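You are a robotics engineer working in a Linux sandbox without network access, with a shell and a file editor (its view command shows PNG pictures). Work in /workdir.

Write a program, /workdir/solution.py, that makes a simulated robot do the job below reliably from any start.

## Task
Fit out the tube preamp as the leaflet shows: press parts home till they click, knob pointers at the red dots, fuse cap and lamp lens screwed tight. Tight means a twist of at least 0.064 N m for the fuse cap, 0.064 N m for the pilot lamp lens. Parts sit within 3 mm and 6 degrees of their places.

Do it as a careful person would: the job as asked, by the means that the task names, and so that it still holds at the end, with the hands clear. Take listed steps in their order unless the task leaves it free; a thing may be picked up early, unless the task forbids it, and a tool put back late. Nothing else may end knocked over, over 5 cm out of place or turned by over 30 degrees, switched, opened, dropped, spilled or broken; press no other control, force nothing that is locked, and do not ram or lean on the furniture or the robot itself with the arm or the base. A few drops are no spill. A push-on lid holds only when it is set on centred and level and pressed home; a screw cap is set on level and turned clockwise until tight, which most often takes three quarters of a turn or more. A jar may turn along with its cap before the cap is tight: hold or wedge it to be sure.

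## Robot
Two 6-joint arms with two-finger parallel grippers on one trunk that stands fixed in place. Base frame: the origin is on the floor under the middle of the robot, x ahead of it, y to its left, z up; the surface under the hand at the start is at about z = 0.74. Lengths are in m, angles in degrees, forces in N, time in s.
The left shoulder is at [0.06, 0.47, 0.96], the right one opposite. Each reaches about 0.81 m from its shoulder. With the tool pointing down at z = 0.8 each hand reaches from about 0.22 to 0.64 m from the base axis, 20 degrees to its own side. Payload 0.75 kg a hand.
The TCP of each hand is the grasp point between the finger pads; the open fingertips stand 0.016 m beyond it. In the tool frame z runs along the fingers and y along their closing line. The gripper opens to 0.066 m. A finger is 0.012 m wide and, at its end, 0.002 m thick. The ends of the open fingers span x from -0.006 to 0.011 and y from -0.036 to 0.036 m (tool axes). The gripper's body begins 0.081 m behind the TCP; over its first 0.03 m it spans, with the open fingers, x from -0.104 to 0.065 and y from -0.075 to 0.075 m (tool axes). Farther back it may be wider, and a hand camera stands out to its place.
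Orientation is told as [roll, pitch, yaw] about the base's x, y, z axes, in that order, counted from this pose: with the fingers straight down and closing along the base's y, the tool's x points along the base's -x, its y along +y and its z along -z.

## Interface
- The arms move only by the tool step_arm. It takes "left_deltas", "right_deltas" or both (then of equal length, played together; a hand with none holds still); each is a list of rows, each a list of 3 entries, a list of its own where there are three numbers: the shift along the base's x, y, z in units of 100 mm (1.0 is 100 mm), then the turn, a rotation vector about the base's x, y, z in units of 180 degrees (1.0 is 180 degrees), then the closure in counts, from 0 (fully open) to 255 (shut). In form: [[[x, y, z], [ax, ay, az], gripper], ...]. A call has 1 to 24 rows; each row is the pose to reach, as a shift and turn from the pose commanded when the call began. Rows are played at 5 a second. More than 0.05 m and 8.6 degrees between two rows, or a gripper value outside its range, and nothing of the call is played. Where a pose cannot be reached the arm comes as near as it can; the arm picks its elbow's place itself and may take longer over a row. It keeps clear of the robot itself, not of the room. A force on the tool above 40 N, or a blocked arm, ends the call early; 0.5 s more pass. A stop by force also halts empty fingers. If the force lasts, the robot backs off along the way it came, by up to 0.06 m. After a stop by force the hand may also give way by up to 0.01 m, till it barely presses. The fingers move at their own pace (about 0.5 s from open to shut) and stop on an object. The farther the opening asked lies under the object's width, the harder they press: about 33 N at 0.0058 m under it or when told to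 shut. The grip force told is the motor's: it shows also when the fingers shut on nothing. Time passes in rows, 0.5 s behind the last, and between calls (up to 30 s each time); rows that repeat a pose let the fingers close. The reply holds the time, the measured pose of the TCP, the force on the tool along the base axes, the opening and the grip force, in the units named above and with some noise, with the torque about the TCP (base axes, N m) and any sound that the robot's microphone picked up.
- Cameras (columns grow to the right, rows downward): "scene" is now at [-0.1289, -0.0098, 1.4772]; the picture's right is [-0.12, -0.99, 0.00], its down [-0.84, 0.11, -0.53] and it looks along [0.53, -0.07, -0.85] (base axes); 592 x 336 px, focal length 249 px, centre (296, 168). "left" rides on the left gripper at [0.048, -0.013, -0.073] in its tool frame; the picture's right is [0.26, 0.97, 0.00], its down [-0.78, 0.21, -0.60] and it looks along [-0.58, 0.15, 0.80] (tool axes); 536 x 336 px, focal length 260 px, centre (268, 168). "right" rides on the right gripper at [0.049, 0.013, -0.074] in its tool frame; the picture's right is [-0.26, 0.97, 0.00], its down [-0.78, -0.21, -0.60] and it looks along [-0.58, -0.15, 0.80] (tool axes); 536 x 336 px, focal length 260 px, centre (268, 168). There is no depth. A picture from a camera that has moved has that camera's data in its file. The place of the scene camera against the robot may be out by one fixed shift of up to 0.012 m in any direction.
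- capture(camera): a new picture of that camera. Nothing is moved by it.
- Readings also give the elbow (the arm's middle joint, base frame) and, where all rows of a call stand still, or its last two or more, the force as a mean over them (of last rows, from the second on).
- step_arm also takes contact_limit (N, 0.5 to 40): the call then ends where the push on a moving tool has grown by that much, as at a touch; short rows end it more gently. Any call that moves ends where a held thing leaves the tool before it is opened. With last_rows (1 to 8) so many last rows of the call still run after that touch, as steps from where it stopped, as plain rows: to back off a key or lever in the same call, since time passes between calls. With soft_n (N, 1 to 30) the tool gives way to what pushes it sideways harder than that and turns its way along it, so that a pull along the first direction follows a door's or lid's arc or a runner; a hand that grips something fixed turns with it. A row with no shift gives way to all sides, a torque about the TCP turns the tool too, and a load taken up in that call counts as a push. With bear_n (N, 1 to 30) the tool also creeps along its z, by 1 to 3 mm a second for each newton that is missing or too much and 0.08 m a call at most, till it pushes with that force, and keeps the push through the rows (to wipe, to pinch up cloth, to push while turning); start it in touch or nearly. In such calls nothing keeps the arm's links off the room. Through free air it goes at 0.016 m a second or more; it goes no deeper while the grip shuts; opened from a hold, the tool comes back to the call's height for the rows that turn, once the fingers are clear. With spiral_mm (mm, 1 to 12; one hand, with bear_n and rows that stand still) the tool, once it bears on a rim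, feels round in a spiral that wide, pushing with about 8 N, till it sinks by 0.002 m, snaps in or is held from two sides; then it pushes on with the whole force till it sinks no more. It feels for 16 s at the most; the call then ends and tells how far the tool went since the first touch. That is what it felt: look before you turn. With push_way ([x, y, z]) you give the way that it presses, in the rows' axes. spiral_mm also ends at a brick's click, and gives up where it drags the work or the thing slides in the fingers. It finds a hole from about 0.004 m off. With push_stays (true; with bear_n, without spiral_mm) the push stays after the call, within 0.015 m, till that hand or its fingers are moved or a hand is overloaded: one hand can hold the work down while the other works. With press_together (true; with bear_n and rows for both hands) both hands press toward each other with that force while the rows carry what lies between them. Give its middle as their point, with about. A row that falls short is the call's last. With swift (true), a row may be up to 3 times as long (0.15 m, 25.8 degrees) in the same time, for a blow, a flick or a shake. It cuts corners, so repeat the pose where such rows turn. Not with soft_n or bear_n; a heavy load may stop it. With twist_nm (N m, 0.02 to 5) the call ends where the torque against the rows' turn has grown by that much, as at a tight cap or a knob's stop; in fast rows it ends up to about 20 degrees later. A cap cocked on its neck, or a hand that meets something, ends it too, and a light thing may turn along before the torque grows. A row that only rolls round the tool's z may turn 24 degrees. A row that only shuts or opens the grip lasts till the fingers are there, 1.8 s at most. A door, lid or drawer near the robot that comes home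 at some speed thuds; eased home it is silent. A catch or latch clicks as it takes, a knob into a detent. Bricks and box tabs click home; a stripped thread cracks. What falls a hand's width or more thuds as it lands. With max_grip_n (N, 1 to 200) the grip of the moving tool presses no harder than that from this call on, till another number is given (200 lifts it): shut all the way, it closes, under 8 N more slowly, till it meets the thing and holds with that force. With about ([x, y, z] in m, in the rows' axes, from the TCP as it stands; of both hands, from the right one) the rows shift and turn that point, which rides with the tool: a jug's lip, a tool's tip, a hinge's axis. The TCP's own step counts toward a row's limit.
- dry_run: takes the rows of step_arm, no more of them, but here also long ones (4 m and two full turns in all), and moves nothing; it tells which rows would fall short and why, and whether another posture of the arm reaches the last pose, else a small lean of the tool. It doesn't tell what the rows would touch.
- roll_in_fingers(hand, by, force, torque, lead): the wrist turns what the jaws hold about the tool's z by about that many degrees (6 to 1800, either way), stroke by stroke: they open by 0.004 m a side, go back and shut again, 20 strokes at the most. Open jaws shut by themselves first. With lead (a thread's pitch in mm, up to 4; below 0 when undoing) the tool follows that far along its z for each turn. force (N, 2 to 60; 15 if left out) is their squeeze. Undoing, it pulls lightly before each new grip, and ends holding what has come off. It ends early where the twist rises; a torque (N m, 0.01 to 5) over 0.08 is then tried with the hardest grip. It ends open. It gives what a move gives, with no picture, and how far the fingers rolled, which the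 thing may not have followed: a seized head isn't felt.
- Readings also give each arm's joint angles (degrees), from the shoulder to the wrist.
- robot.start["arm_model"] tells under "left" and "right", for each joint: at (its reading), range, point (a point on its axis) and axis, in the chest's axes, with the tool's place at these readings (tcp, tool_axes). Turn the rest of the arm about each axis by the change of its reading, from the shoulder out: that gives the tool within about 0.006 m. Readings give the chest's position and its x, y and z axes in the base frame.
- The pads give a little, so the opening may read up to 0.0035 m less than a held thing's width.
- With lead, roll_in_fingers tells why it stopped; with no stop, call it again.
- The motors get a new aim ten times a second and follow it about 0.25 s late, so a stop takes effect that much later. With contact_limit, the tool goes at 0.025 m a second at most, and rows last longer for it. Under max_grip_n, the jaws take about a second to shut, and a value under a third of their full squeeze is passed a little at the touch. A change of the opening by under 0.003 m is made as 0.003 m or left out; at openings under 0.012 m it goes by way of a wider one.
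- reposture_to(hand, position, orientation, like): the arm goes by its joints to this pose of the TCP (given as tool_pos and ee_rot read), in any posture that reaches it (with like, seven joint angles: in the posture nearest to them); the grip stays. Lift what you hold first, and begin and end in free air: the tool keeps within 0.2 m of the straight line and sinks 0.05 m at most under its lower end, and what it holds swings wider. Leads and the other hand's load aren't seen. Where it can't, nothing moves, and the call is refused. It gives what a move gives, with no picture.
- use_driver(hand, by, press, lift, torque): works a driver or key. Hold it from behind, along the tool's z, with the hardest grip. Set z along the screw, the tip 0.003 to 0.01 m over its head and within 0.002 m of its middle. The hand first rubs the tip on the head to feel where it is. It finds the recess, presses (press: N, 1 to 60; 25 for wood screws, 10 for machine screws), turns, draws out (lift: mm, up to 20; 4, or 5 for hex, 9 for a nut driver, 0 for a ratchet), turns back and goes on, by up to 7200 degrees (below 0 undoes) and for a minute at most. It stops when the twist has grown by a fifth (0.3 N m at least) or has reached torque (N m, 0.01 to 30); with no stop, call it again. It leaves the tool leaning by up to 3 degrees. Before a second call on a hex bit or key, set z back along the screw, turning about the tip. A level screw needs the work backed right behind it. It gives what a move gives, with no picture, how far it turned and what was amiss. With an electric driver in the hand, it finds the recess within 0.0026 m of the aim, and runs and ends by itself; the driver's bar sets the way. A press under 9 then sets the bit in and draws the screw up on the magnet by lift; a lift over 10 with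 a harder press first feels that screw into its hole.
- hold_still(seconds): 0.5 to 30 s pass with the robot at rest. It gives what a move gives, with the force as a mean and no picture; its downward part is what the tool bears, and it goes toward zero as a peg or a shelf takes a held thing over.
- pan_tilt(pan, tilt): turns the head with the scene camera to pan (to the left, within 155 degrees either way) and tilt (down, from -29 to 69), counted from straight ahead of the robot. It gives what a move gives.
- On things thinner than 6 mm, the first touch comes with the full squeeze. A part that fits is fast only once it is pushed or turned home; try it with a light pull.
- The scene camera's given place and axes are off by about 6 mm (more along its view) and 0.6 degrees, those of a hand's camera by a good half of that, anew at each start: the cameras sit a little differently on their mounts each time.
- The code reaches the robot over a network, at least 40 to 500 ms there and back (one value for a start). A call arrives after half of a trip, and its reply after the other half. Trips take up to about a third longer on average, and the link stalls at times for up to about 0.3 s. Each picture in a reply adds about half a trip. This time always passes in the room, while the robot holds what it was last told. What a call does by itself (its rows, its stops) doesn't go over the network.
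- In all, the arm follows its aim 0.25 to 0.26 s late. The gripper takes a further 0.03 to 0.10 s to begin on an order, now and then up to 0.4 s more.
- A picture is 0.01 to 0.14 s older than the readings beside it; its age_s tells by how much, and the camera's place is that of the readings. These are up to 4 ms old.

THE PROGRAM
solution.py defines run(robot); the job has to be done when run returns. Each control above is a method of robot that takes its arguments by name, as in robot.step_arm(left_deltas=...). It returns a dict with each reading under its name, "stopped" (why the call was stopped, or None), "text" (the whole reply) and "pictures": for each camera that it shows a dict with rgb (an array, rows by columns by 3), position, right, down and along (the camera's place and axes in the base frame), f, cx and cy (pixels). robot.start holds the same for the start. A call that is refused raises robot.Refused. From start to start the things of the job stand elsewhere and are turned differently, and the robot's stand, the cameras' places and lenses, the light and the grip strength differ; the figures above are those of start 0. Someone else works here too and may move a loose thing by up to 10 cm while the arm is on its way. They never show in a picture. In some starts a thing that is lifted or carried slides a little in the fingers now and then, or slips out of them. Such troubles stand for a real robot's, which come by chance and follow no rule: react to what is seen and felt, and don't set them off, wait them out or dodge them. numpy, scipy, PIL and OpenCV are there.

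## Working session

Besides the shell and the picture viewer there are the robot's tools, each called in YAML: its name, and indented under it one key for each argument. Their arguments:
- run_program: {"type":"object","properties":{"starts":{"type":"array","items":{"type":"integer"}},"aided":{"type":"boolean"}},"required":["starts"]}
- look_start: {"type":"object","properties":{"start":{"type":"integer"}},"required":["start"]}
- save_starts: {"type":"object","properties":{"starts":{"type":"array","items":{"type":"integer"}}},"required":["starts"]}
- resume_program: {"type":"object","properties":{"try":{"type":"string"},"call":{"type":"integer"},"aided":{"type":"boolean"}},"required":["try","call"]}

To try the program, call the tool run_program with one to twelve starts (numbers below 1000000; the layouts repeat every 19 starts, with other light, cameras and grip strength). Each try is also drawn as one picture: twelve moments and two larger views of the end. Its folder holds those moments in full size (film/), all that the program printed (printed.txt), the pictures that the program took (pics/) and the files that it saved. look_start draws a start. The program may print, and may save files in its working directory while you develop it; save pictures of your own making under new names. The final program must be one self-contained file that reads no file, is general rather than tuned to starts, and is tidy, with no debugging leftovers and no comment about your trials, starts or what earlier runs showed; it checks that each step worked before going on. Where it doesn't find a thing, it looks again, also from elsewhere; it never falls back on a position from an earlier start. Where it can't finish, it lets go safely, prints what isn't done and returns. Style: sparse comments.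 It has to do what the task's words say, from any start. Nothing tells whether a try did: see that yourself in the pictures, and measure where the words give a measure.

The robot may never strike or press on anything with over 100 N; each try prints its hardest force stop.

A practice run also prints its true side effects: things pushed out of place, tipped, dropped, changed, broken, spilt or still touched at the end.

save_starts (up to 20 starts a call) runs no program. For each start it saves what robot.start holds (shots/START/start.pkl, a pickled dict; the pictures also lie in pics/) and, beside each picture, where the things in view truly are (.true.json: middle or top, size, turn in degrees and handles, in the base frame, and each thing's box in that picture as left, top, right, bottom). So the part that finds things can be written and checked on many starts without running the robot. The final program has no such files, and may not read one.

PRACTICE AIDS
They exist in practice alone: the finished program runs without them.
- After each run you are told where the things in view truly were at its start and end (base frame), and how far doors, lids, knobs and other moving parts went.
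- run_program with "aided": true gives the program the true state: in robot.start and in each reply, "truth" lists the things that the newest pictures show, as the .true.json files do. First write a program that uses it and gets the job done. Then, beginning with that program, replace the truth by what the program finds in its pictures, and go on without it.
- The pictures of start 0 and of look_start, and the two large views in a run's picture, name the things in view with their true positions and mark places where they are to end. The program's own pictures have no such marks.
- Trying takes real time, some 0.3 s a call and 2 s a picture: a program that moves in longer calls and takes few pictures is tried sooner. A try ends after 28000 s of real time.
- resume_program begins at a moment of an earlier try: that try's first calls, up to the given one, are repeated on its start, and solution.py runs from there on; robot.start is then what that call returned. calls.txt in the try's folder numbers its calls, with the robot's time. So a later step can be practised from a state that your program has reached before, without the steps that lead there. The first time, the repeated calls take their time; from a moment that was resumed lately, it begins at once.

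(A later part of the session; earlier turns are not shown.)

```bash
cd /workdir && ls && wc -l src/*.py && cat src/a_base.py src/d_arm.py
```

```text
D.pkl
Q.pkl
S5.pkl
SH.pkl
T.pkl
X.pkl
X2.pkl
air.py
air2.py
c1.py
c2.py
cal.pkl
cp.py
design.py
dev0.py
devrec.py
ed.py
exp1.py
exp2.py
exp3.py
exp4.py
exp5.py
exp6.py
f1.py
f2.py
f3.py
f4.py
fake.py
fg.py
fg2.py
fg3.py
ikfit.py
im1.py
im2.py
kin.py
lg.py
lg.sh
lg2.py
lib0.py
m1.py
m2.py
m3.py
m4.py
m5.py
mk.sh
mkseq.py
mont.py
pics
plan.sh
plan_.py
plot.py
runs
sect.py
sf.py
sf2.py
sh1.py
sh2.py
shots
solution.py
src
src_014
src_015
src_019
start0
t.py
t10.py
t11.py
t12.py
t2.py
t3.py
t4.py
t5.py
t6.py
t7.py
t8.py
t9.py
tf.py
v
vis0.py
  142 src/a_base.py
  186 src/b_see.py
  273 src/c_fit.py
  303 src/d_arm.py
   62 src/e_cell.py
  119 src/f_plan.py
  443 src/g_job.py
 1528 total
"""Fits out the tube preamp with two arms, guided by the hand cameras."""
from functools import cache
from itertools import combinations, count, permutations

import cv2
import numpy as np
from scipy.spatial.transform import Rotation

MM = 0.001
DEG = np.pi / 180
UP = np.array([0.0, 0.0, 1.0])
TOOL_DOWN = np.diag([-1.0, 1.0, -1.0])


class Trouble(Exception):
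    """The job cannot go on."""


class Mishap(Trouble):
    """A step went wrong and can be tried again."""


# ---------------------------------------------------------------- geometry

def pose(R=None, p=(0, 0, 0)):
    T = np.eye(4)
    if R is not None:
        T[:3, :3] = R
    T[:3, 3] = p
    return T


def inv(T):
    return pose(T[:3, :3].T, -T[:3, :3].T @ T[:3, 3])


def rot(v):
    return cv2.Rodrigues(np.asarray(v, float))[0]


def rotvec(R):
    return Rotation.from_matrix(R[:3, :3]).as_rotvec()


def screw(v):
    return pose(rot(v[3:6]), v[:3])


def screws(V):
    T = np.tile(np.eye(4), (len(V), 1, 1))
    T[:, :3, :3], T[:, :3, 3] = Rotation.from_rotvec(V[:, 3:]).as_matrix(), V[:, :3]
    return T


def unscrew(T):
    return np.r_[T[:3, 3], rotvec(T)]


def apply(T, X):
    return np.asarray(X) @ T[:3, :3].T + T[:3, 3]


def norm(v):
    return np.linalg.norm(v, axis=-1)


def unit(v):
    return v / np.maximum(norm(v), 1e-12)[..., None]


def raised(T, dz):
    return pose(T[:3, :3], T[:3, 3] + UP * dz)


def leaning(heading, tilt, roll=0.0):
    """Tool axes with the fingers leaning from straight down toward a heading (degrees)."""
    return Rotation.from_euler('ZYZ', [heading, -tilt, roll], degrees=True).as_matrix() @ TOOL_DOWN


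def blend(A, B, t):
    return pose(rot(t * rotvec(B @ inv(A))) @ A[:3, :3], A[:3, 3] + t * (B[:3, 3] - A[:3, 3]))


def turn_between(a, b):
    axis = np.cross(a, b)
    return rot(unit(axis) * np.arctan2(norm(axis), a @ b))


def adjust(misfit, doubt, x=None, soft=1.0, rounds=8):
    """Robust least squares for x, which is expected within doubt of zero. Gives x and its information."""
    doubt = np.asarray(doubt, float)
    u = np.zeros(len(doubt)) if x is None else x / doubt
    for _ in range(rounds):
        error = misfit(u * doubt)
        J = np.array([misfit((u + step) * doubt) - error for step in 1e-4 * np.eye(len(u))]).T / 1e-4
        weighted = J.T / (1 + (error / soft) ** 2)
        information = weighted @ J + np.eye(len(u))
        step = np.linalg.solve(information, -weighted @ error - u)
        u = u + step
        if step @ information @ step < 0.01:
            break
    return u * doubt, information / np.outer(doubt, doubt)


class Chain:
    """Kinematics of one arm."""
    JOINTS = [0, 1, 3, 4, 5, 6]

    def __init__(self, start, side):
        model = start['arm_model'][side]
        chest = pose(np.array(start['chest axes']).T, start['chest position'])
        self.zero = np.radians(model['at'])[self.JOINTS]
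        self.limits = np.radians(model['range'])[self.JOINTS] + [DEG, -DEG]
        self.limits[2, 0] = 20 * DEG
        self.points = apply(chest, np.array(model['point'])[self.JOINTS])
        self.axes = unit(np.array(model['axis'])[self.JOINTS] @ chest[:3, :3].T)
        axes = Rotation.from_matrix(np.array(model['tool_axes']).T).as_matrix()
        self.tool = chest @ pose(axes, model['tcp'])

    def forward(self, q, jacobian=False):
        T, points, axes = np.eye(4), [], []
        for point, axis, angle in zip(self.points, self.axes, q - self.zero):
            points.append(T[:3, :3] @ point + T[:3, 3])
            axes.append(T[:3, :3] @ axis)
            R = rot(axis * angle)
            T = T @ pose(R, point - R @ point)
        T = T @ self.tool
        if not jacobian:
            return T
        return T, np.vstack([np.cross(axes, T[:3, 3] - np.array(points)).T, np.array(axes).T])

    def inverse(self, goal, q, limited=True):
        for _ in range(40):
            T, J = self.forward(q, True)
            error = np.r_[goal[:3, 3] - T[:3, 3], rotvec(goal @ inv(T))]
            if np.abs(error).max() < 2e-6:
                return q
            step = np.linalg.solve(J.T @ J + 1e-6 * np.eye(6), J.T @ error)
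            q = q + step * min(1.0, 0.35 / np.abs(step).max())
            if limited:
                q = np.clip(q, *self.limits.T)
        return None


# ---------------------------------------------------------------- arms

OPEN = 0.066
ELBOW = np.arange(6) == 2
PLAY = np.radians([0.14, 0.8, 0.34, 0.08, 0.13, 0.10])     # half the friction band of each joint
SAG = np.radians([0, -1.2, -0.32, 0, -0.14, 0])            # the middle of that band
SAG_RANGE = np.radians([0.15, 0.35, 0.45, 0.35, 0.35, 0.35])
STIFFNESS = np.array([135.0, 230.0, 230.0, 30.0, 80.0, 16.0])
# Three cross-sections of a finger from its pad's middle line, a little on the large side.
FINGER = MM * np.array([[(6.5, 0, 17.5), (6.5, 3, 17.5), (-6.5, 3, 17.5), (-6.5, 0, 17.5)],
                        [(14, 0, -20), (15, 19, -20), (-15, 19, -20), (-14, 0, -20)],
                        [(21, 0, -42), (28, 42, -42), (-26, 35, -50), (-22, 0, -50)]])
FINGER_EDGES = MM * np.array([((-3, 0, 16.5), (3, 0, 16.5)), ((-20.4, 3.9, -30), (-5.55, 0, 14)),
                              ((5.5, 2.15, 14), (10.85, 11.1, -10))])
# Gripper body, camera and motor as boxes in the tool frame.
BODY = MM * np.array([((-32, -78, -110), (32, 78, -58)), ((32, -35, -95), (70, 35, -60)),
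                      ((-104, -25, -145), (-32, 25, -95))])
PAD = MM * np.array([0, 0, 8])


def hand_points(opening):
    """Points on the outside of the hand, in the tool frame."""
    loops = np.concatenate([np.linspace(a, b, 6) for a, b in zip(FINGER, FINGER[1:])])
    finger = np.concatenate([loops + t * (np.roll(loops, 1, 1) - loops) for t in (0, 0.33, 0.67)]).reshape(-1, 3)
    points = [(finger + [0, opening / 2, 0]) * [1, side, 1] for side in (-1, 1)]
    for low, high in BODY:
        box = np.stack(np.meshgrid(*[np.linspace(a, b, int((b - a) / 0.014) + 2) for a, b in zip(low, high)]), -1)
        points += [face.reshape(-1, 3) for face in (box[0], box[-1], box[:, 0], box[:, -1], box[:, :, -1])]
    return np.concatenate(points)


class Arm:
    """One arm. Poses are in the chassis frame, and the joints' friction is led by the command."""

    def __init__(self, robot, side, chassis):
        self.robot, self.side, self.chassis = robot, side, chassis
        self.sign = 1 if side == 'left' else -1
        self.chain = Chain(robot.start, side)
        self.offsets, self.drag = np.zeros(6), np.zeros(6)
        self.trim = SAG
        self.opening, self.fixes, self.heard, self.astray = OPEN, [], '', False
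        self.note(robot.start)
        self.aim = self.q
        self.told_mount = inv(self.chain.forward(self.q)) @ camera_pose(robot.start['pictures'][side])
        self.mount = self.given_mount = self.told_mount
        self.jaw, self.looks = np.eye(4), 1

    def note(self, reply):
        def reading(name):
            return np.array(reply[f'{self.side}_{name}'])

        axes = Rotation.from_euler('xyz', reading('ee_rot'), degrees=True).as_matrix() @ TOOL_DOWN
        joints = np.radians(reading('joint angles'))[Chain.JOINTS]
        finer = self.chain.inverse(pose(axes, reading('tool_pos')), joints, limited=False)
        self.q = joints if finer is None else finer
        self.width, self.force = float(reading('width')), reading('contact_force')
        self.torque, self.stopped = reading('torque'), reply.get('stopped')
        self.heard += str(reply.get('heard', ''))

    def at(self, q):
        return inv(self.chassis) @ self.chain.forward(q + self.offsets) @ self.jaw

    @property
    def tool(self):
        return self.at(self.q)

    def heading(self, point):
        """Direction from the shoulder to a point, in degrees."""
        way = point[:2] - apply(inv(self.chassis), self.chain.points[0])[:2]
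        return np.arctan2(way[1], way[0]) / DEG

    def distance(self, point):
        return norm(apply(self.chassis, point) - self.chain.points[0])

    def solve(self, goal, near=None):
        if near is None:
            heading = self.heading(goal[:3, 3])
            twist = rotvec(leaning(heading, 0).T @ goal[:3, :3])[2] / DEG
            near = np.radians([-self.sign * heading, 20, 80, 0, 60, -self.sign * twist])
        q = self.chain.inverse(self.chassis @ goal @ inv(self.jaw), near + self.offsets)
        return None if q is None else q - self.offsets

    def reaches(self, goal, spare=8):
        q = self.solve(goal)
        return q is not None and q[2] > self.chain.limits[2, 0] + spare * DEG

    def send(self, aims, then=None, **options):
        """Plays joint aims as rows. With then, three more rows bring the fingers to that opening."""
        steps = [(aim, self.opening) for aim in aims]
        if then is not None:
            self.opening = min(then, OPEN)
            steps += [(aims[-1] if aims else self.aim, self.opening)] * 3
        for first in range(0, len(steps), 24):
            origin, rows = self.chain.forward(self.aim), []
            for aim, opening in steps[first:first + 24]:
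                T = self.chain.forward(aim)
                rows.append([((T - origin)[:3, 3] * 10).tolist(), (rotvec(T @ inv(origin)) / np.pi).tolist(),
                             round(255 * (1 - opening / OPEN))])
            self.note(self.robot.step_arm(**{self.side + '_deltas': rows}, **options))
            self.aim = self.q if self.stopped else aim
            self.astray |= bool(self.stopped) or 'bear_n' in options
            if self.stopped:
                return False
        return True

    def bridge(self, aims):
        """The aims, with as many between them as the limits on a row ask for."""
        rows = [self.aim]
        for aim in aims:
            for parts in count(1):
                between = np.linspace(rows[-1], aim, parts + 1)
                poses = [self.chain.forward(q) for q in between]
                if all(norm((B - A)[:3, 3]) < 0.047 and norm(rotvec(B @ inv(A))) < 8.1 * DEG
                       for A, B in zip(poses, poses[1:])):
                    break
            rows += list(between[1:])
        return rows[1:]

    def follow(self, path, free=True, still=False):
        """Goes through the joint readings of the path. Joints that are to be still rest within their friction."""
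        moving = np.logical_not(still)
        aims, q, turned_at, rest = [], self.q, self.q, self.aim - 0.6 * PLAY * self.drag
        for target in path:
            drag = moving * np.where(np.abs(target - q) > 0.02 * DEG, np.sign(target - q), self.drag)
            turned_at, self.drag, q = np.where(drag == self.drag, turned_at, q), drag, target
            aims.append(np.where(moving, target + self.trim + PLAY * self.drag, rest))
        done = self.send(self.bridge(aims))
        if done and free:
            short = q - self.q
            telling = moving & (((self.q - turned_at) * self.drag > 0.1 * DEG) | (short * self.drag > 0))
            self.trim = SAG + np.clip(self.trim - SAG + 0.2 * short * telling, -SAG_RANGE, SAG_RANGE)
        return done

    def must_solve(self, goal, near=None):
        q = self.solve(goal, near)
        if q is None:
            raise Mishap(f'a place is out of reach for the {self.side} arm')
        return q

    def straight(self, q, goal, stride):
        """Path along a line that slows down at its end."""
        start, path = self.at(q), []
        length = max(norm((goal - start)[:3, 3]), 0.12 * norm(rotvec(goal @ inv(start))))
        steps = list(np.linspace(0, 1, int(length / stride) + 2)[1:-1])
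        if min(length, stride) > 5 * MM:
            steps.append(1 - 0.25 / (len(steps) + 1))
        for t in steps:
            between = self.solve(blend(start, goal, t), q)
            if between is not None:
                q = between
                path.append(q)
        return path + [self.must_solve(goal, q)]

    def curve(self, q, goal):
        """Quick path by the joints that slows down at its end."""
        target = self.must_solve(goal)
        rows = max(norm((goal - self.at(q))[:3, 3]) / 0.035, np.abs(target - q).max() / (7 * DEG))
        path = list(np.linspace(q, target, int(rows) + 2))
        return path[1:-1] + [target + (path[-2] - target) * t for t in (0.4, 0.1, 0.0)]

    def line(self, goal, stride=15 * MM, free=True):
        return self.follow(self.straight(self.q, goal, stride), free)

    def swing(self, goal):
        return self.follow(self.curve(self.q, goal))

    def lifted(self, T, height):
        """The pose raised to a height, and drawn toward the shoulder as far as the reach asks for."""
        T = raised(T, max(0.0, height - T[2, 3]))
        for _ in range(30):
            if self.reaches(T, 1):
                break
            T = pose(None, -4 * MM * leaning(self.heading(T[:3, 3]), 90)[:, 2]) @ T
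        return T

    def rise(self, by):
        """Straight up into free air, where the commanded pose is made known again if a push has changed it."""
        goal = self.lifted(self.tool, self.tool[2, 3] + by)
        for _ in range(4):
            self.line(goal, 7 * MM, free=not self.astray)
            if not self.astray:
                return
            self.aim = self.q + self.trim + PLAY * self.drag
            if self.tool[2, 3] > goal[2, 3] - 8 * MM:
                break
        self.reset(self.lifted(goal, max(goal[2, 3], self.tool[2, 3]) + 5 * MM))

    def steer(self, q, goal, point):
        """Joint readings with the elbow as in q that put a point of the tool where the goal has it."""
        def misfit(v):
            T = self.at(q + v)
            return np.r_[(apply(T, point) - apply(goal, point)) / (0.1 * MM), rotvec(T @ inv(goal)) / (0.4 * DEG)]

        return q + adjust(misfit, np.where(ELBOW, 1e-5, 1), soft=1e9)[0]

    def above(self, goal, point, height):
        """The pose from which the hand can sink onto the goal with a still elbow."""
        return self.at(self.steer(self.must_solve(goal), raised(goal, height), point))

    def sink(self, goal, point, free=True):
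        """Brings a point of the tool straight down to its place. The elbow stays still, for it moves in jerks."""
        if norm(rotvec(self.at(self.steer(self.q, goal, point)) @ inv(goal))) > 2 * DEG:
            self.line(self.above(goal, point, (apply(self.tool, point) - apply(goal, point))[2]))
        gap = (apply(self.tool, point) - apply(goal, point))[2]
        heights = np.linspace(gap, 0, int(abs(gap) / ((7 if free else 3) * MM)) + 2)[1:]
        return self.follow([self.steer(self.q, raised(goal, height), point) for height in heights], free, ELBOW)

    def reset(self, goal):
        """Joint move of the robot's own, which also makes the commanded pose known."""
        target = self.must_solve(goal)
        self.drag, self.astray = np.sign(target - self.q), False
        self.aim = target + self.trim + PLAY * self.drag
        T = self.chain.forward(self.aim)
        angles = Rotation.from_matrix(T[:3, :3] @ TOOL_DOWN).as_euler('xyz', degrees=True)
        self.note(self.robot.reposture_to(hand=self.side, position=T[:3, 3].tolist(), orientation=angles.tolist(),
                                          like=np.degrees(np.insert(self.aim, 2, 0)).tolist()))

    def let_go(self, opening):
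        """Takes the push off, then opens the fingers."""
        self.drag = np.zeros(6)
        self.send(self.bridge(list(np.linspace(self.aim, self.q + self.trim, 4)[1:])), opening)

    def bear(self, force):
        """Feels for the hole under the held part and pushes it in."""
        self.send([self.aim] * 2, bear_n=force, push_way=[0, 0, -1], spiral_mm=4)

    def push(self, force, point):
        """Presses straight down at a point, by as much as the soft joints yield to that force."""
        T, J = self.chain.forward(self.q + self.offsets, True)
        lever = apply(self.chassis, point) - T[:3, 3]
        lean = J.T @ np.r_[-force * UP, np.cross(lever, -force * UP)] / STIFFNESS
        aim = self.q + self.trim + lean + PLAY * np.sign(lean) * [0, 1, 1, 0, 1, 0]
        return self.send(self.bridge(list(np.linspace(self.aim, aim, 4)[1:]) + [aim]))

    def look(self):
        reply = self.robot.capture(camera=self.side)
        self.heard += str(reply.get('heard', ''))
        REC['truth'] = reply.get('truth'); reply.get('heard') and say('   >> capture heard', reply['heard'])  #dev
        picture, self.looks = reply['pictures'][self.side], self.looks + 1
        told = camera_pose(picture)
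        self.told_mount = blend(self.told_mount, inv(self.chain.forward(self.q)) @ told, 1 / self.looks)
        finer = self.chain.inverse(told @ inv(self.told_mount), self.q, limited=False)
        self.q = self.q if finer is None else finer
        shot = Shot(picture, self.tool @ self.mount)
        for side in (-1, 1) if self.width > 15 * MM else ():
            corners = (FINGER.reshape(-1, 3) + [0, self.width / 2, 0]) * [1, side, 1]
            outline = cv2.convexHull(np.int32(shot.project(corners, self.mount)))
            cv2.fillConvexPoly(shot.free, outline, 0.0)
        return shot

    def find_fingers(self, shots):
        """Moves the tool frame to the middle of the fingertips, as the camera shows them."""
        shot = shots[0]
        shot.rgb, shot.blurs, shot.camera = np.max([s.rgb for s in shots], 0), {}, self.mount
        shot.free = np.ones_like(shot.free)
        t = (np.arange(16).reshape(4, 4, 1) + 0.5) / 16
        runs = [((a + t * (b - a) + [0, OPEN / 2, 0]) * [1, side, 1], (0 * t + b - a) * [side, 1, side])
                for side in (-1, 1) for a, b in FINGER_EDGES]
        points, tangents = map(np.concatenate, zip(*runs))

        def drawn(shift):
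            uv = shot.project(points + shift)
            return uv, unit(shot.project(points + shift + 0.01 * tangents) - uv)[..., ::-1] * [1, -1]

        usual = np.array([2.6 * MM, 0, 0])
        shifts = usual + MM * np.mgrid[-6:6.1:1.5, -6:6.1:1.5, -9:9.1:1.5].reshape(3, -1).T
        uv, normal = drawn(shifts[:, None, None])
        light = np.log(shot.blurred(1.5).max(2) + 20)
        contrast = (shot.sample(uv + 3 * normal, light) - shot.sample(uv - 3 * normal, light)).mean(2)
        shift = shifts[np.abs(np.tanh(contrast).mean(1)).argmax()]
        for reach in (5, 3, 2):
            uv, normal = drawn(shift)
            offset, _ = nearest_edges(shot, uv, normal, reach)
            shift = usual + adjust(lambda v: (((drawn(usual + v)[0] - uv) * normal).sum(2).mean(1) - offset) / 0.5,
                                   [3 * MM] * 3, shift - usual)[0]
        self.jaw = pose(None, shift)
        self.mount, self.given_mount = inv(self.jaw) @ self.mount, inv(self.jaw) @ self.given_mount

    def keep_fix(self, camera, information):
        """Stores where the marks show the camera to be at the present joint readings."""
        scatter = np.linalg.inv(information) + np.diag(np.repeat([0.3 * MM, 0.1 * DEG], 3) ** 2)
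        self.fixes.append((self.q, camera, np.linalg.cholesky(np.linalg.inv(scatter)).T))


def calibrate(arms, rough):
    """Fits the joint offsets, the camera mounts and the chassis pose to all camera fixes."""
    prior = np.r_[[0.015, 0.015, 0.004, 0.05], ([0.06] * 6 + [0.004] * 3 + [0.008] * 3) * len(arms)]

    def adopt(v):
        chassis = pose(rot(UP * v[3]) @ rough[:3, :3], rough[:3, 3] + v[:3])
        for arm, own in zip(arms, v[4:].reshape(-1, 12)):
            arm.chassis, arm.offsets, arm.mount = chassis, own[:6], arm.given_mount @ screw(own[6:])

    def misfit(v):
        adopt(v)
        return np.concatenate([weight @ unscrew(inv(camera) @ arm.at(q) @ arm.mount)
                               for arm in arms for q, camera, weight in arm.fixes])

    v, _ = adjust(misfit, prior, soft=1000, rounds=3)
    v, _ = adjust(misfit, prior, v, soft=4)
    return np.sqrt(np.mean(misfit(v) ** 2))
```

```bash
cd /workdir && cat src/f_plan.py src/g_job.py
```

```text
# ---------------------------------------------------------------- what stands where

class Seat:
    """A place on the chassis, in mm. The part's foot first touches at entry, is in at caught, and is led down to led."""

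    def __init__(self, name, kind, x, y, z, entry, caught, led, radius=0):
        self.name, self.kind, self.pose = name, kind, pose(None, MM * np.array([x, y, z]))
        self.entry, self.caught, self.led, self.radius = MM * np.array([entry, caught, led, radius])

    def at(self, height):
        return raised(self.pose, height - self.pose[2, 3])


class Part:
    """A part with the pose of its foot; x is along a knob's pointer or a plug's key."""

    def __init__(self, kind, T):
        self.kind, self.pose, self.seated = kind, T, False


VALVES = [('V4', -22), ('V3', 28), ('V2', 78), ('V1', 128)]
SEATS = ([Seat(name, kind, 62, y, 1, 8, 5.5, 1, 15) for name, kind, y in
          (('RECTIFIER', RECTIFIER, -22), ('INPUT 2', TRANSFORMER, 50), ('INPUT 1', TRANSFORMER, 115))]
         + [Seat(name, TUBE, 2, y, 1, 8, 5.5, 1, 12) for name, y in VALVES]
         + [Seat(name, SHIELD, 2, y, 0.5, 59, 43, 26) for name, y in VALVES]
         + [Seat('FUSE', FUSE, -58, -131, 0, 21, 16.5, 13, 10), Seat('POWER', LENS, -58, -83, 2, 15, 9.5, 4, 8),
            Seat('FUSE', CAP, -58, -131, 12.3, 31, 19, 14)]
         + [Seat(name, kind, -62, y, 3, 12, 8.5, 3, 4) for name, kind, y in
            zip(('GAIN 1', 'LEVEL 1', 'GAIN 2', 'LEVEL 2'), (GAIN, LEVEL, GAIN, LEVEL), SHAFTS)])
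KNOBS, SCREWED, PINNED = (GAIN, LEVEL), (CAP, LENS), (TRANSFORMER, RECTIFIER, TUBE)
KEYED = KNOBS + (TRANSFORMER, RECTIFIER)
# Heights that a foot can stand at: table, mat, the rack's holes, the rack, the top plate.
TABLE, MAT, HOLES, RACK, PLATE = MM * np.array([-62, -50, -43, -36, 0])
# The chassis, a little low so that fingertips may come near its top, and its mains transformer.
BLOCKS = MM * np.array([((-97, -162, -60), (97, 162, -4)), ((19, -151, 0), (101, -69, 63))])
TILTS = np.arange(0, 41, 4)
GAP, STROKE = 15 * MM, 120


def yaw_of(T):
    return np.arctan2(T[1, 0], T[0, 0]) / DEG


def tilt_of(T):
    """Angle between the z axis and the vertical, in degrees."""
    return np.arccos(min(abs(T[2, 2]), 1.0)) / DEG


def grasp_pose(kind, T, heading, tilt):
    """Tool pose that has the pads on the axis of a standing part."""
    return pose(leaning(heading, tilt), T[:3, 3] + UP * kind.grip) @ pose(None, -PAD)


def part_points(kind):
    angle, z = np.meshgrid(np.radians(np.arange(0, 360, 30)), np.linspace(0, kind.height, 5))
    return np.c_[kind.radius * np.cos(angle.ravel()), kind.radius * np.sin(angle.ravel()), z.ravel()]


def clearance(points, parts):
    """Least distance of each set of points from the chassis and the parts."""
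    gaps = [np.maximum(low - points, points - high).max(-1).min(-1) for low, high in BLOCKS]
    posts = [(seat.at(0), seat.radius, seat.entry) for seat in SEATS if seat.radius]
    low, high = points.reshape(-1, 3).min(0), points.reshape(-1, 3).max(0)
    for T, radius, height in posts + [(part.pose, part.kind.radius, part.kind.height) for part in parts]:
        if np.maximum(low - T[:3, 3], T[:3, 3] - high).max() < height + 0.04:
            own = (points - T[:3, 3]) @ T[:3, :3]
            gaps.append(np.maximum(np.hypot(own[..., 0], own[..., 1]) - radius,
                                   np.abs(own[..., 2] - height / 2) - height / 2).min(-1))
    return np.min(gaps, 0)


def merits(poses, opening, parts):
    """Room round the hand at each tool pose, in mm up to what is ample; far below zero where there is none."""
    hand = hand_points(opening)
    room = clearance(np.array([apply(T, hand) for T in poses]), parts) / MM
    return np.where(room > 1.5, np.minimum(room, 10), -1000)


def grips(arm, kind, T, parts, headings):
    """Merit of each tilt and heading for a grip on a part that stands at T."""
    room = np.array([merits([grasp_pose(kind, T, heading, tilt) for heading in headings], kind.width + GAP, parts)
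                     for tilt in TILTS])
    aside = np.abs(headings - arm.heading(T[:3, 3]))
    return room - 0.04 * aside - 1000 * (aside > 85) - 0.08 * TILTS[:, None]


def plan_move(arm, part, goal, others, keyed, steepest=40):
    """Tool poses for taking a standing part and for putting it at the goal, or None."""
    kind, spread = part.kind, np.arange(-80, 81, 10)
    takes = 10 * round(arm.heading(part.pose[:3, 3]) / 10) + spread
    puts = takes + yaw_of(goal @ inv(part.pose)) if keyed else arm.heading(goal[:3, 3]) + spread
    merit = grips(arm, kind, part.pose, others, takes)[:, :, None] + grips(arm, kind, goal, others, puts)[:, None]
    merit -= 1000 * (keyed * (1 - np.eye(len(takes))) + (TILTS > steepest)[:, None, None])

    @cache
    def reached(putting, heading, tilt):
        T = grasp_pose(kind, goal if putting else part.pose, heading, tilt)
        return arm.reaches(T, 10) and arm.reaches(raised(T, 0.07), 3)

    for index in np.argsort(-merit, axis=None)[:(merit > -100).sum()]:
        t, i, j = np.unravel_index(index, merit.shape)
        if reached(True, puts[j], TILTS[t]) and reached(False, takes[i], TILTS[t]):
            return grasp_pose(kind, part.pose, takes[i], TILTS[t]), grasp_pose(kind, goal, puts[j], TILTS[t])
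    return None


def plan_stroke(arm, seat, others):
    """Heading and tilt at which a clockwise stroke has the most room and stays in reach."""
    plans = []
    for aside in range(-30, 31, 10):
        heading = arm.heading(seat.pose[:3, 3]) + STROKE / 2 + aside
        for tilt in TILTS[:6]:
            poses = [grasp_pose(seat.kind, seat.at(seat.led), heading - turn, tilt) for turn in range(0, STROKE + 1, 15)]
            near = arm.reaches(raised(poses[0], 0.02)) and arm.reaches(poses[-1])
            merit = merits(poses, seat.kind.width + GAP, others).min() - 0.02 * abs(aside) - 0.2 * tilt
            plans.append((near, merit, heading, tilt))
    return max(plans)[2:]


# ---------------------------------------------------------------- the job

# Views of loose parts: the point looked at, from the middle of their area, and its distance in mm, then rise and turn.
STOCK_VIEWS = [((0, 0, -30), 280, 57, 0), ((10, -25, -30), 270, 54, 40), ((10, -15, -30), 270, 54, -40),
               ((120, -5, -20), 240, 48, 0)]
AREAS = MM * np.array([(0, 270, 0), (-180, 110, 0), (-110, 380, 0)])
RELAYS = MM * np.array([(-185, y) for y in (-50, -100, 0, -150, 50)])
TURNING_GRIP, TIGHT = 20, 0.1
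HARD = 0  #dev


class Job(Cell):
    """Fits the parts one by one, and looks at the outcome of each step."""

    def __init__(self, robot):
        super().__init__(robot)
        self.parts, self.arm = [], self.left
        self.load = self.held = self.imprint = self.lost = None
        self.bias = np.eye(4)

    def others(self, part):
        return [other for other in self.parts if other is not part]

    def missing(self, kind):
        return kind.count - sum(part.kind is kind for part in self.parts)

    def nearest_arms(self, point):
        return sorted(self.arms, key=lambda arm: arm.distance(point))

    @property
    def tool(self):
        return self.bias @ self.arm.tool

    @property
    def foot(self):
        return (self.tool @ self.held)[:3, 3]

    # ------------------------------------------------------------ moving

    def use(self, arm):
        if arm is not self.arm:
            self.travel(self.rest_pose(self.arm))
            self.arm = arm

    def travel(self, goal):
        """Up, across and down to a tool pose, just high enough to clear everything."""
        arm = self.arm
        if arm.astray:
            arm.rise(0.02)
        points = hand_points(max(arm.opening, arm.width))
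        if self.load:
            points = np.r_[points, apply(self.held, part_points(self.load.kind))]
        for height in np.arange(min(arm.tool[2, 3], goal[2, 3], 0.2), 0.21, 8 * MM):
            up = arm.straight(arm.q, arm.lifted(arm.tool, height), 20 * MM)
            across = arm.curve(up[-1], arm.lifted(goal, height))
            swept = np.array([apply(arm.at(q), points) for q in np.linspace(up[-1], across[-1], 3 * len(across))])
            if min(clearance(swept, self.others(self.load)).min(), swept[..., 2].min() - RACK) > 13 * MM:
                break
        down = arm.straight(across[-1], goal, 15 * MM) if height > goal[2, 3] else []
        self.bias = np.eye(4)
        arrived = arm.follow(up + across + down)
        if self.load:
            self.check_load()
        if not arrived:
            raise Mishap('the arm met something on its way')

    def sink(self, goal, point, free=True):
        """Comes down onto a tool pose, with the error that the marks last showed taken off."""
        self.arm.sink(inv(self.bias) @ goal, point, free)

    def back_off(self, part):
        """Lifts the open fingers clear of the part between them."""
        tips = apply(self.tool, [0, 0, 0.017])[2]
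        self.arm.rise(max(part.pose[2, 3] + part.kind.height + 0.016 - tips, 0.015))

    # ------------------------------------------------------------ looking

    def look(self):
        """A picture whose camera pose is corrected by the marks that it shows."""
        shot = self.arm.look()
        camera = correct_camera(shot)
        if camera is not None:
            self.bias = camera @ inv(shot.camera)
        shot.camera = self.bias @ shot.camera
        return shot

    def view(self, target, distance, rise, turn):
        arm = self.arm
        heading = arm.heading(target) + turn
        R = leaning(heading, 57 - rise)
        goal = pose(R, target - distance * leaning(heading, 90 - rise)[:, 2] - R @ arm.mount[:3, 3])
        arm.opening = OPEN
        self.travel(arm.lifted(goal, 0))
        return self.look()

    def take_stock(self, arm, middle):
        """Looks at the area round a point from several sides, and notes the loose parts that stand there."""
        self.use(arm)
        tag('stock')  #dev
        shots = [self.view(middle + MM * np.array(target) * [1, arm.sign, 1], distance * MM, rise, turn)
                 for target, distance, rise, turn in STOCK_VIEWS]
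        self.note_stock(shots, middle + MM * np.array([30, 20 * arm.sign, 0]))

    def note_stock(self, shots, middle):
        self.parts = [part for part in self.parts if part.seated or norm((part.pose[:3, 3] - middle)[:2]) > 0.15
                      or likeness(shots, part.kind, shifted(part.pose, grid(3 * MM, MM)), 1.2).max() > 0.25]
        spots = middle + grid(0.18, 3 * MM)
        inside = (np.abs(spots[:, :2]) < BLOCKS[0, 1, :2]).all(1)
        found = []
        for level in (TABLE, MAT, HOLES, PLATE):
            free = (inside == (level == PLATE)) & (clearance(spots[:, None] + UP * (level + 0.01), self.parts) > 8 * MM)
            poses = shifted(np.eye(4), spots[free] + UP * level)
            found += [(score - 0.04 * (level != (HOLES if kind in PINNED else MAT)), kind, T)
                      for kind in KINDS if self.missing(kind) and free.any()
                      for score, T in search(shots, kind, poses, self.missing(kind) + 1)]
        for score, kind, T in sorted(found, key=lambda entry: -entry[0]):
            if score > 0.34 and self.missing(kind) and clearance(apply(T, [UP * 0.01]), self.parts) > 0.7 * kind.radius:
                for shot in shots:
                    T = with_pointer(shot, kind, T)
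                self.parts.append(Part(kind, T))
                say('found %.2f' % score, kind.name, T[:3, 3] / MM)  #dev

    def seek(self, kind):
        """Looks for missing parts: where one was lost, then beside the chassis, then farther off."""
        places = [(arm, area * [1, arm.sign, 1]) for area in AREAS for arm in (self.arm, self.other(self.arm))]
        if self.lost is not None:
            places.insert(0, (self.nearest_arms(self.lost)[0], self.lost * [1, 1, 0]))
        self.lost = None
        for arm, middle in places:
            self.take_stock(arm, middle)
            if not self.missing(kind):
                break

    def lose(self, part, why):
        self.parts.remove(part)
        self.lost = self.foot if self.load else part.pose[:3, 3]
        self.load = None
        raise Mishap(f'a {part.kind.name} {why}')

    def locate(self, part, span, earlier=()):
        """Looks at a part from near by, and round about if it is not where it was. Gives the picture."""
        shot, kind = self.look(), part.kind

        def refine(T):
            shift, share = fit_outline([*earlier, shot], kind.shape, lambda v: pose(None, v) @ T, [2 * MM] * 3, (6, 4, 3, 2))
            return share, with_pointer(shot, kind, pose(None, shift) @ T)

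        share, T = refine(part.pose)
        for _, rough in search([shot], kind, shifted(part.pose, grid(span, 1.5 * MM)), 1) if share < 0.6 else ():
            share, T = max((share, T), refine(rough), key=lambda fit: fit[0])
        score = likeness([shot], kind, T[None], 1.5)[0]
        say('locate %.2f %.2f' % (score, share), (T - part.pose)[:3, 3] / MM, 'yaw %.0f' % yaw_of(T), truth_of(self, kind, T))  #dev
        if share < 0.42 or score < 0.2:
            self.lose(part, 'is no longer where it was')
        part.pose = T
        return shot

    def see_load(self):
        """Finds how the held part lies in the fingers now, and gives the picture."""
        self.check_load()
        shot, part = self.look(), self.load
        held, fit = self.imprint.track(shot, self.tool @ pose(None, PAD), pose(None, -PAD) @ self.held)
        part.pose = with_pointer(shot, part.kind, self.tool @ pose(None, PAD) @ held)
        say('load %.2f' % fit, 'moved', unscrew(held @ inv(pose(None, -PAD) @ self.held))[[0, 2, 4]] / [MM, MM, DEG], 'tilt %.0f' % tilt_of(part.pose), 'yaw %.0f' % yaw_of(part.pose), 'bias', (self.tool - self.arm.tool)[:3, 3] / MM, truth_of(self, part.kind, part.pose))  #dev
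        self.held = inv(self.tool) @ part.pose
        return shot

    def check_load(self):
        if self.arm.width < 0.5 * self.load.kind.width:
            self.lose(self.load, 'has left the fingers')

    def inspect(self, part, seat):
        """Looks at a part that has been let go of in its seat. Gives how it sits there, or None if it does not."""
        shot, kind = self.look(), part.kind
        fits = []
        for lift in (0, 3 * MM, 7 * MM):
            T = raised(seat.pose, lift)
            v, share = fit_outline([shot], kind.bare, lambda v: T @ screw(np.r_[v, 0]), [MM, MM, 2 * MM, DEG, DEG], (5, 3, 2))
            fits.append((share, with_pointer(shot, kind, T @ screw(np.r_[v, 0]))))
        share, T = max(fits, key=lambda fit: fit[0])
        say('inspect %.2f' % share, unscrew(inv(seat.pose) @ T) / np.repeat([MM, DEG], 3), truth_of(self, kind, T))  #dev
        part.pose = T if share > 0.45 else seat.pose
        return inv(seat.pose) @ T if share > 0.45 else None

    # ------------------------------------------------------------ taking and putting

    def take(self, part, grasp):
        """Grips a part and lifts it. False if it stands too far from where the grasp was planned."""
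        arm, kind, planned = self.arm, part.kind, part.pose[:3, 3]

        def aim():
            return pose(None, part.pose[:3, 3] - planned) @ grasp

        arm.opening = kind.width + GAP
        tag('pre')  #dev
        self.travel(arm.above(grasp, PAD, max(0.045, kind.height - kind.grip + 0.024)))
        first = self.locate(part, 21 * MM)
        tag('at')  #dev
        for attempt in range(4):
            if norm(part.pose[:3, 3] - planned) > 7 * MM:
                return False
            self.sink(aim(), PAD)
            shot = self.locate(part, 9 * MM, [first])
            error = apply(self.tool, PAD) - apply(aim(), PAD)
            say('grasp error', error / MM)  #dev
            if norm(error[:2]) < (2.5 + 0.4 * attempt) * MM and abs(error[2]) < (3.2 + 0.4 * attempt) * MM:
                break
            arm.rise(0.022)
        else:
            return False
        tag('shut')  #dev
        self.imprint = Imprint(shot, kind, part.pose)
        self.shut(part, 200)
        self.load, self.held = part, inv(self.tool) @ part.pose
        axis = self.held[:3, 2]
        self.held[:3, :3] = turn_between(axis, unit(axis * [1, 0, 1])) @ self.held[:3, :3]
        self.held[1, 3] = 0
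        self.imprint = Imprint(self.see_load(), kind, part.pose)
        tag('lift')  #dev
        arm.line(raised(arm.tool, 0.02), 4 * MM, free=False)
        self.check_load()
        return True

    def shut(self, part, force):
        arm = self.arm
        arm.send([], 0, max_grip_n=force)
        say('width %.1f' % (arm.width / MM))  #dev
        if abs(arm.width - part.kind.width) > 4 * MM:
            arm.let_go(arm.width + GAP + part.kind.width / 2)
            self.lose(part, 'was not between the fingers')

    def holding(self, goal, put):
        """The tool pose that has the load at a goal. A part without a key is turned as suits the planned tool pose."""
        keyed = self.load.kind in KEYED and goal[2, 3] > RACK
        return goal @ pose(rot(UP * DEG * (0 if keyed else yaw_of(put @ self.held @ inv(goal))))) @ inv(self.held)

    def carry(self, goal, put, height):
        tag('high')  #dev
        self.travel(self.arm.above(self.holding(goal, put), self.held[:3, 3], height))
        self.see_load()

    def lower(self, goal, put):
        tag('down')  #dev
        say('from', (self.foot - goal[:3, 3]) / MM)  #dev
        self.sink(self.holding(goal, put), self.held[:3, 3], free=False)
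        say('lowered', (self.foot - goal[:3, 3]) / MM, 'tilt %.1f' % tilt_of(self.tool @ self.held), 'F', self.arm.force)  #dev
        self.check_load()

    def release(self):
        self.arm.let_go(self.load.kind.width + GAP)
        self.load = None

    def set_down(self, goal, put):
        part = self.load
        self.carry(goal, put, 0.018)
        self.lower(raised(goal, -4 * MM), put)
        part.pose = pose(rot(UP * yaw_of(self.tool @ self.held) * DEG), np.r_[self.foot[:2], goal[2, 3]])
        self.release()
        self.back_off(part)

    def free_spots(self, part):
        return [spot for spot in RELAYS if clearance(np.array([[*spot, TABLE + 0.01]]), self.others(part)) > 0.04]

    def put_aside(self):
        """Stands the load on the table in front of the chassis."""
        self.arm.rise(0.02)
        spot = min((np.r_[spot, TABLE] for spot in self.free_spots(self.load)), key=self.arm.distance)
        self.set_down(pose(None, spot), pose(leaning(self.arm.heading(spot), max(tilt_of(self.held), 5))))

    def relay(self, part):
        """Puts a part on the table in front of the chassis, where both arms reach it."""
        for turn in sorted(range(-160, 181, 20), key=abs) if part.kind in KEYED else (0,):
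            for spot in self.free_spots(part)[:2]:
                for arm in self.nearest_arms(part.pose[:3, 3]):
                    goal = pose(rot(UP * turn * DEG), (*spot, TABLE))
                    move = plan_move(arm, part, goal, self.others(part), part.kind in KEYED)
                    if move:
                        self.use(arm)
                        say('relay', describe(move))  #dev
                        if self.take(part, move[0]):
                            self.set_down(goal, move[1])
                        return
        raise Trouble(f'a {part.kind.name} stands where no hand can take it')

    # ------------------------------------------------------------ fitting

    def latched(self):
        return self.arm.heard.count('snap') > self.arm.heard.count('pop')

    def enter(self, seat, put):
        """Brings the load into its seat far enough to be let go of. True if it went straight in."""
        arm, kind = self.arm, seat.kind
        goal, clear = seat.at(seat.led - 2 * MM), seat.entry + 14 * MM
        self.carry(goal, put, clear - goal[2, 3])
        for attempt in range(16 if kind is FUSE else 8):
            aside = 0.6 * MM * np.sqrt(max(attempt - 1, 0)) * rot(UP * 2.4 * attempt)[0]
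            self.lower(pose(None, aside) @ goal, put)
            if self.foot[2] > seat.caught and kind is not FUSE:
                arm.push(3, self.foot)
                say('nudged', (self.foot - seat.pose[:3, 3]) / MM, 'F', arm.force)  #dev
            feel = self.foot[2] > seat.caught and kind is not FUSE and attempt % 3 == 2
            if feel:
                arm.bear(6)
            if self.foot[2] < seat.caught or feel or self.latched():
                self.see_load()
                say('entered', (self.foot - seat.pose[:3, 3]) / MM, 'F', arm.force)  #dev
                if self.latched() or (self.foot[2] < seat.caught and norm((self.foot - seat.pose[:3, 3])[:2]) < 6 * MM):
                    return not feel
            tag('high')  #dev
            arm.rise(clear - self.foot[2])
            self.see_load()
        raise Mishap(f'the {kind.name} does not go in')

    def push_until_click(self, point, forces):
        for force in forces:
            if self.latched() or not self.arm.push(force, point):
                break
            say('push', force, self.tool[:3, 3] / MM, self.arm.force)  #dev

    def press_home(self, part, seat):
        """Presses on the top of a part with the fingertips until it clicks."""
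        arm, kind = self.arm, seat.kind
        top = seat.pose[:3, 3] + UP * (kind.height - 6.5 * MM * (kind is TUBE))
        headings = arm.heading(top) + np.arange(-60, 61, 15)
        poses = [pose(leaning(heading, tilt), top) @ pose(None, (-5 * MM * (tilt > 0), 0, -16.5 * MM))
                 for tilt in TILTS for heading in headings]
        merit = merits(poses, 12 * MM, [other for other in self.parts if norm((other.pose - seat.pose)[:2, 3]) > 0.01])
        merit -= (0.2 * TILTS[:, None] + 0.04 * np.abs(headings - arm.heading(top))).ravel()
        goal = next((poses[k] for k in np.argsort(-merit) if arm.reaches(poses[k], 10)), poses[-1])
        tips = apply(inv(goal), top)
        tag('press')  #dev
        say('goal', describe([goal]))  #dev
        arm.opening = 0 if kind is FUSE else 12 * MM
        self.travel(arm.above(goal, tips, 0.028))
        self.look()
        self.sink(raised(goal, -MM), tips, free=False)
        say('touch', (apply(self.tool, tips) - top) / MM, arm.force)  #dev
        self.push_until_click(top, (8, 14, 20) if kind is FUSE else (8, 14, 20, 25, 30))
        say('pressed', (apply(self.tool, tips) - top) / MM, arm.force)  #dev
        arm.rise(0.03)
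        arm.send([], kind.width + GAP)
        tag('after')  #dev

    def twist(self, seat, heading, tilt, turn, lift):
        """Turns the hand about the axis of a seat, from a heading on."""
        arm, q, path = self.arm, self.arm.q, []
        for angle in np.linspace(0, turn, int(abs(turn) / 7.6) + 2)[1:]:
            q = arm.must_solve(inv(self.bias) @ grasp_pose(seat.kind, seat.at(seat.led + lift), heading + angle, tilt), q)
            path.append(q)
        arm.follow(path, False)

    def screw_tight(self, part, seat):
        """Turns a part clockwise until it is down and the fingers slip on it at more than the twist asked for."""
        arm, kind, twists = self.arm, seat.kind, []
        heading, tilt = plan_stroke(arm, seat, self.others(part))
        start = grasp_pose(kind, seat.at(seat.led), heading, tilt)
        tag('screw')  #dev
        say('heading %.0f tilt %d' % (heading, tilt))  #dev
        for stroke in range(24):
            error = apply(self.tool, PAD) - apply(start, PAD)
            say('start', error / MM)  #dev
            if arm.astray or not stroke or norm(error[:2]) > 3.5 * MM or abs(error[2]) > 4 * MM:
                self.back_off(part)
                arm.line(arm.above(start, PAD, 0.028))
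                self.look()
                self.sink(start, PAD)
            self.shut(part, TURNING_GRIP)
            self.twist(seat, heading, tilt, -STROKE, -2 * MM)
            twists.append(-arm.torque @ self.tool[:3, 2])
            say('stroke %.2f' % twists[-1], 'F', arm.force, 'w %.1f' % (arm.width / MM), (apply(self.tool, PAD) - apply(start, PAD)) / MM)  #dev
            arm.let_go(kind.width + GAP)
            if sum(twist > TIGHT for twist in twists[-4:]) >= 3:
                sits = self.inspect(part, seat)
                if sits is not None and sits[2, 3] < 1.2 * MM:
                    for _ in range(HARD):  #dev
                        self.twist(seat, heading - STROKE, tilt, STROKE, MM); self.shut(part, 200); self.twist(seat, heading, tilt, -STROKE, -2 * MM)  #dev
                        say('HARD stroke %.2f' % (-arm.torque @ self.tool[:3, 2])); arm.let_go(kind.width + GAP); self.inspect(part, seat)  #dev
                    return
            if not arm.astray:
                self.twist(seat, heading - STROKE, tilt, STROKE, MM)
        raise Trouble(f'the {kind.name} does not come tight')

    def install(self, part, seat, move):
        arm, kind = self.arm, seat.kind
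        if not self.take(part, move[0]):
            return False
        arm.heard = ''
        if self.enter(seat, move[1]) and kind in KNOBS + PINNED:
            self.push_until_click(self.foot, (8, 14, 19))
        self.release()
        tag('after')  #dev
        sits = self.inspect(part, seat)
        if kind in SCREWED:
            self.screw_tight(part, seat)
        self.back_off(part)
        for _ in range(1 if kind is FUSE else 3):
            if kind not in SCREWED and not self.latched():
                self.press_home(part, seat)
                sits = self.inspect(part, seat)
        part.pose, part.seated = seat.pose, True
        say('DONE latched', self.latched(), 'sits', sits is not None)  #dev
        return True

    def plan(self, seat, loose):
        """An arm, a part and the move that takes it straight to the seat, or None."""
        for part in loose:
            for arm in self.nearest_arms(seat.pose[:3, 3]):
                move = plan_move(arm, part, seat.at(seat.led), self.others(part), seat.kind in KEYED,
                                 40 if seat.kind is RECTIFIER else 28)
                if move:
                    return arm, part, move
        return None

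    def fit(self, seat):
        """Gets a part of the right kind into the seat, by way of the table if no arm reaches both."""
        kind = seat.kind
        for _ in range(8):
            step(seat)  #dev
            try:
                if self.missing(kind):
                    self.seek(kind)
                loose = sorted((part for part in self.parts if part.kind is kind and not part.seated),
                               key=lambda part: min(arm.distance(part.pose[:3, 3]) for arm in self.arms))
                if not loose:
                    break
                plan = self.plan(seat, loose)
                if not plan:
                    self.relay(loose[0])
                    continue
                arm, part, move = plan
                self.use(arm)
                say('move', describe(move))  #dev
                if self.install(part, seat, move):
                    return
            except Mishap as why:
                print(f'{seat.name}: {why}')
                if self.load:
                    self.put_aside()
                else:
                    self.arm.rise(0.04)
        raise Trouble(f'no {kind.name} could be fitted at {seat.name}')
```

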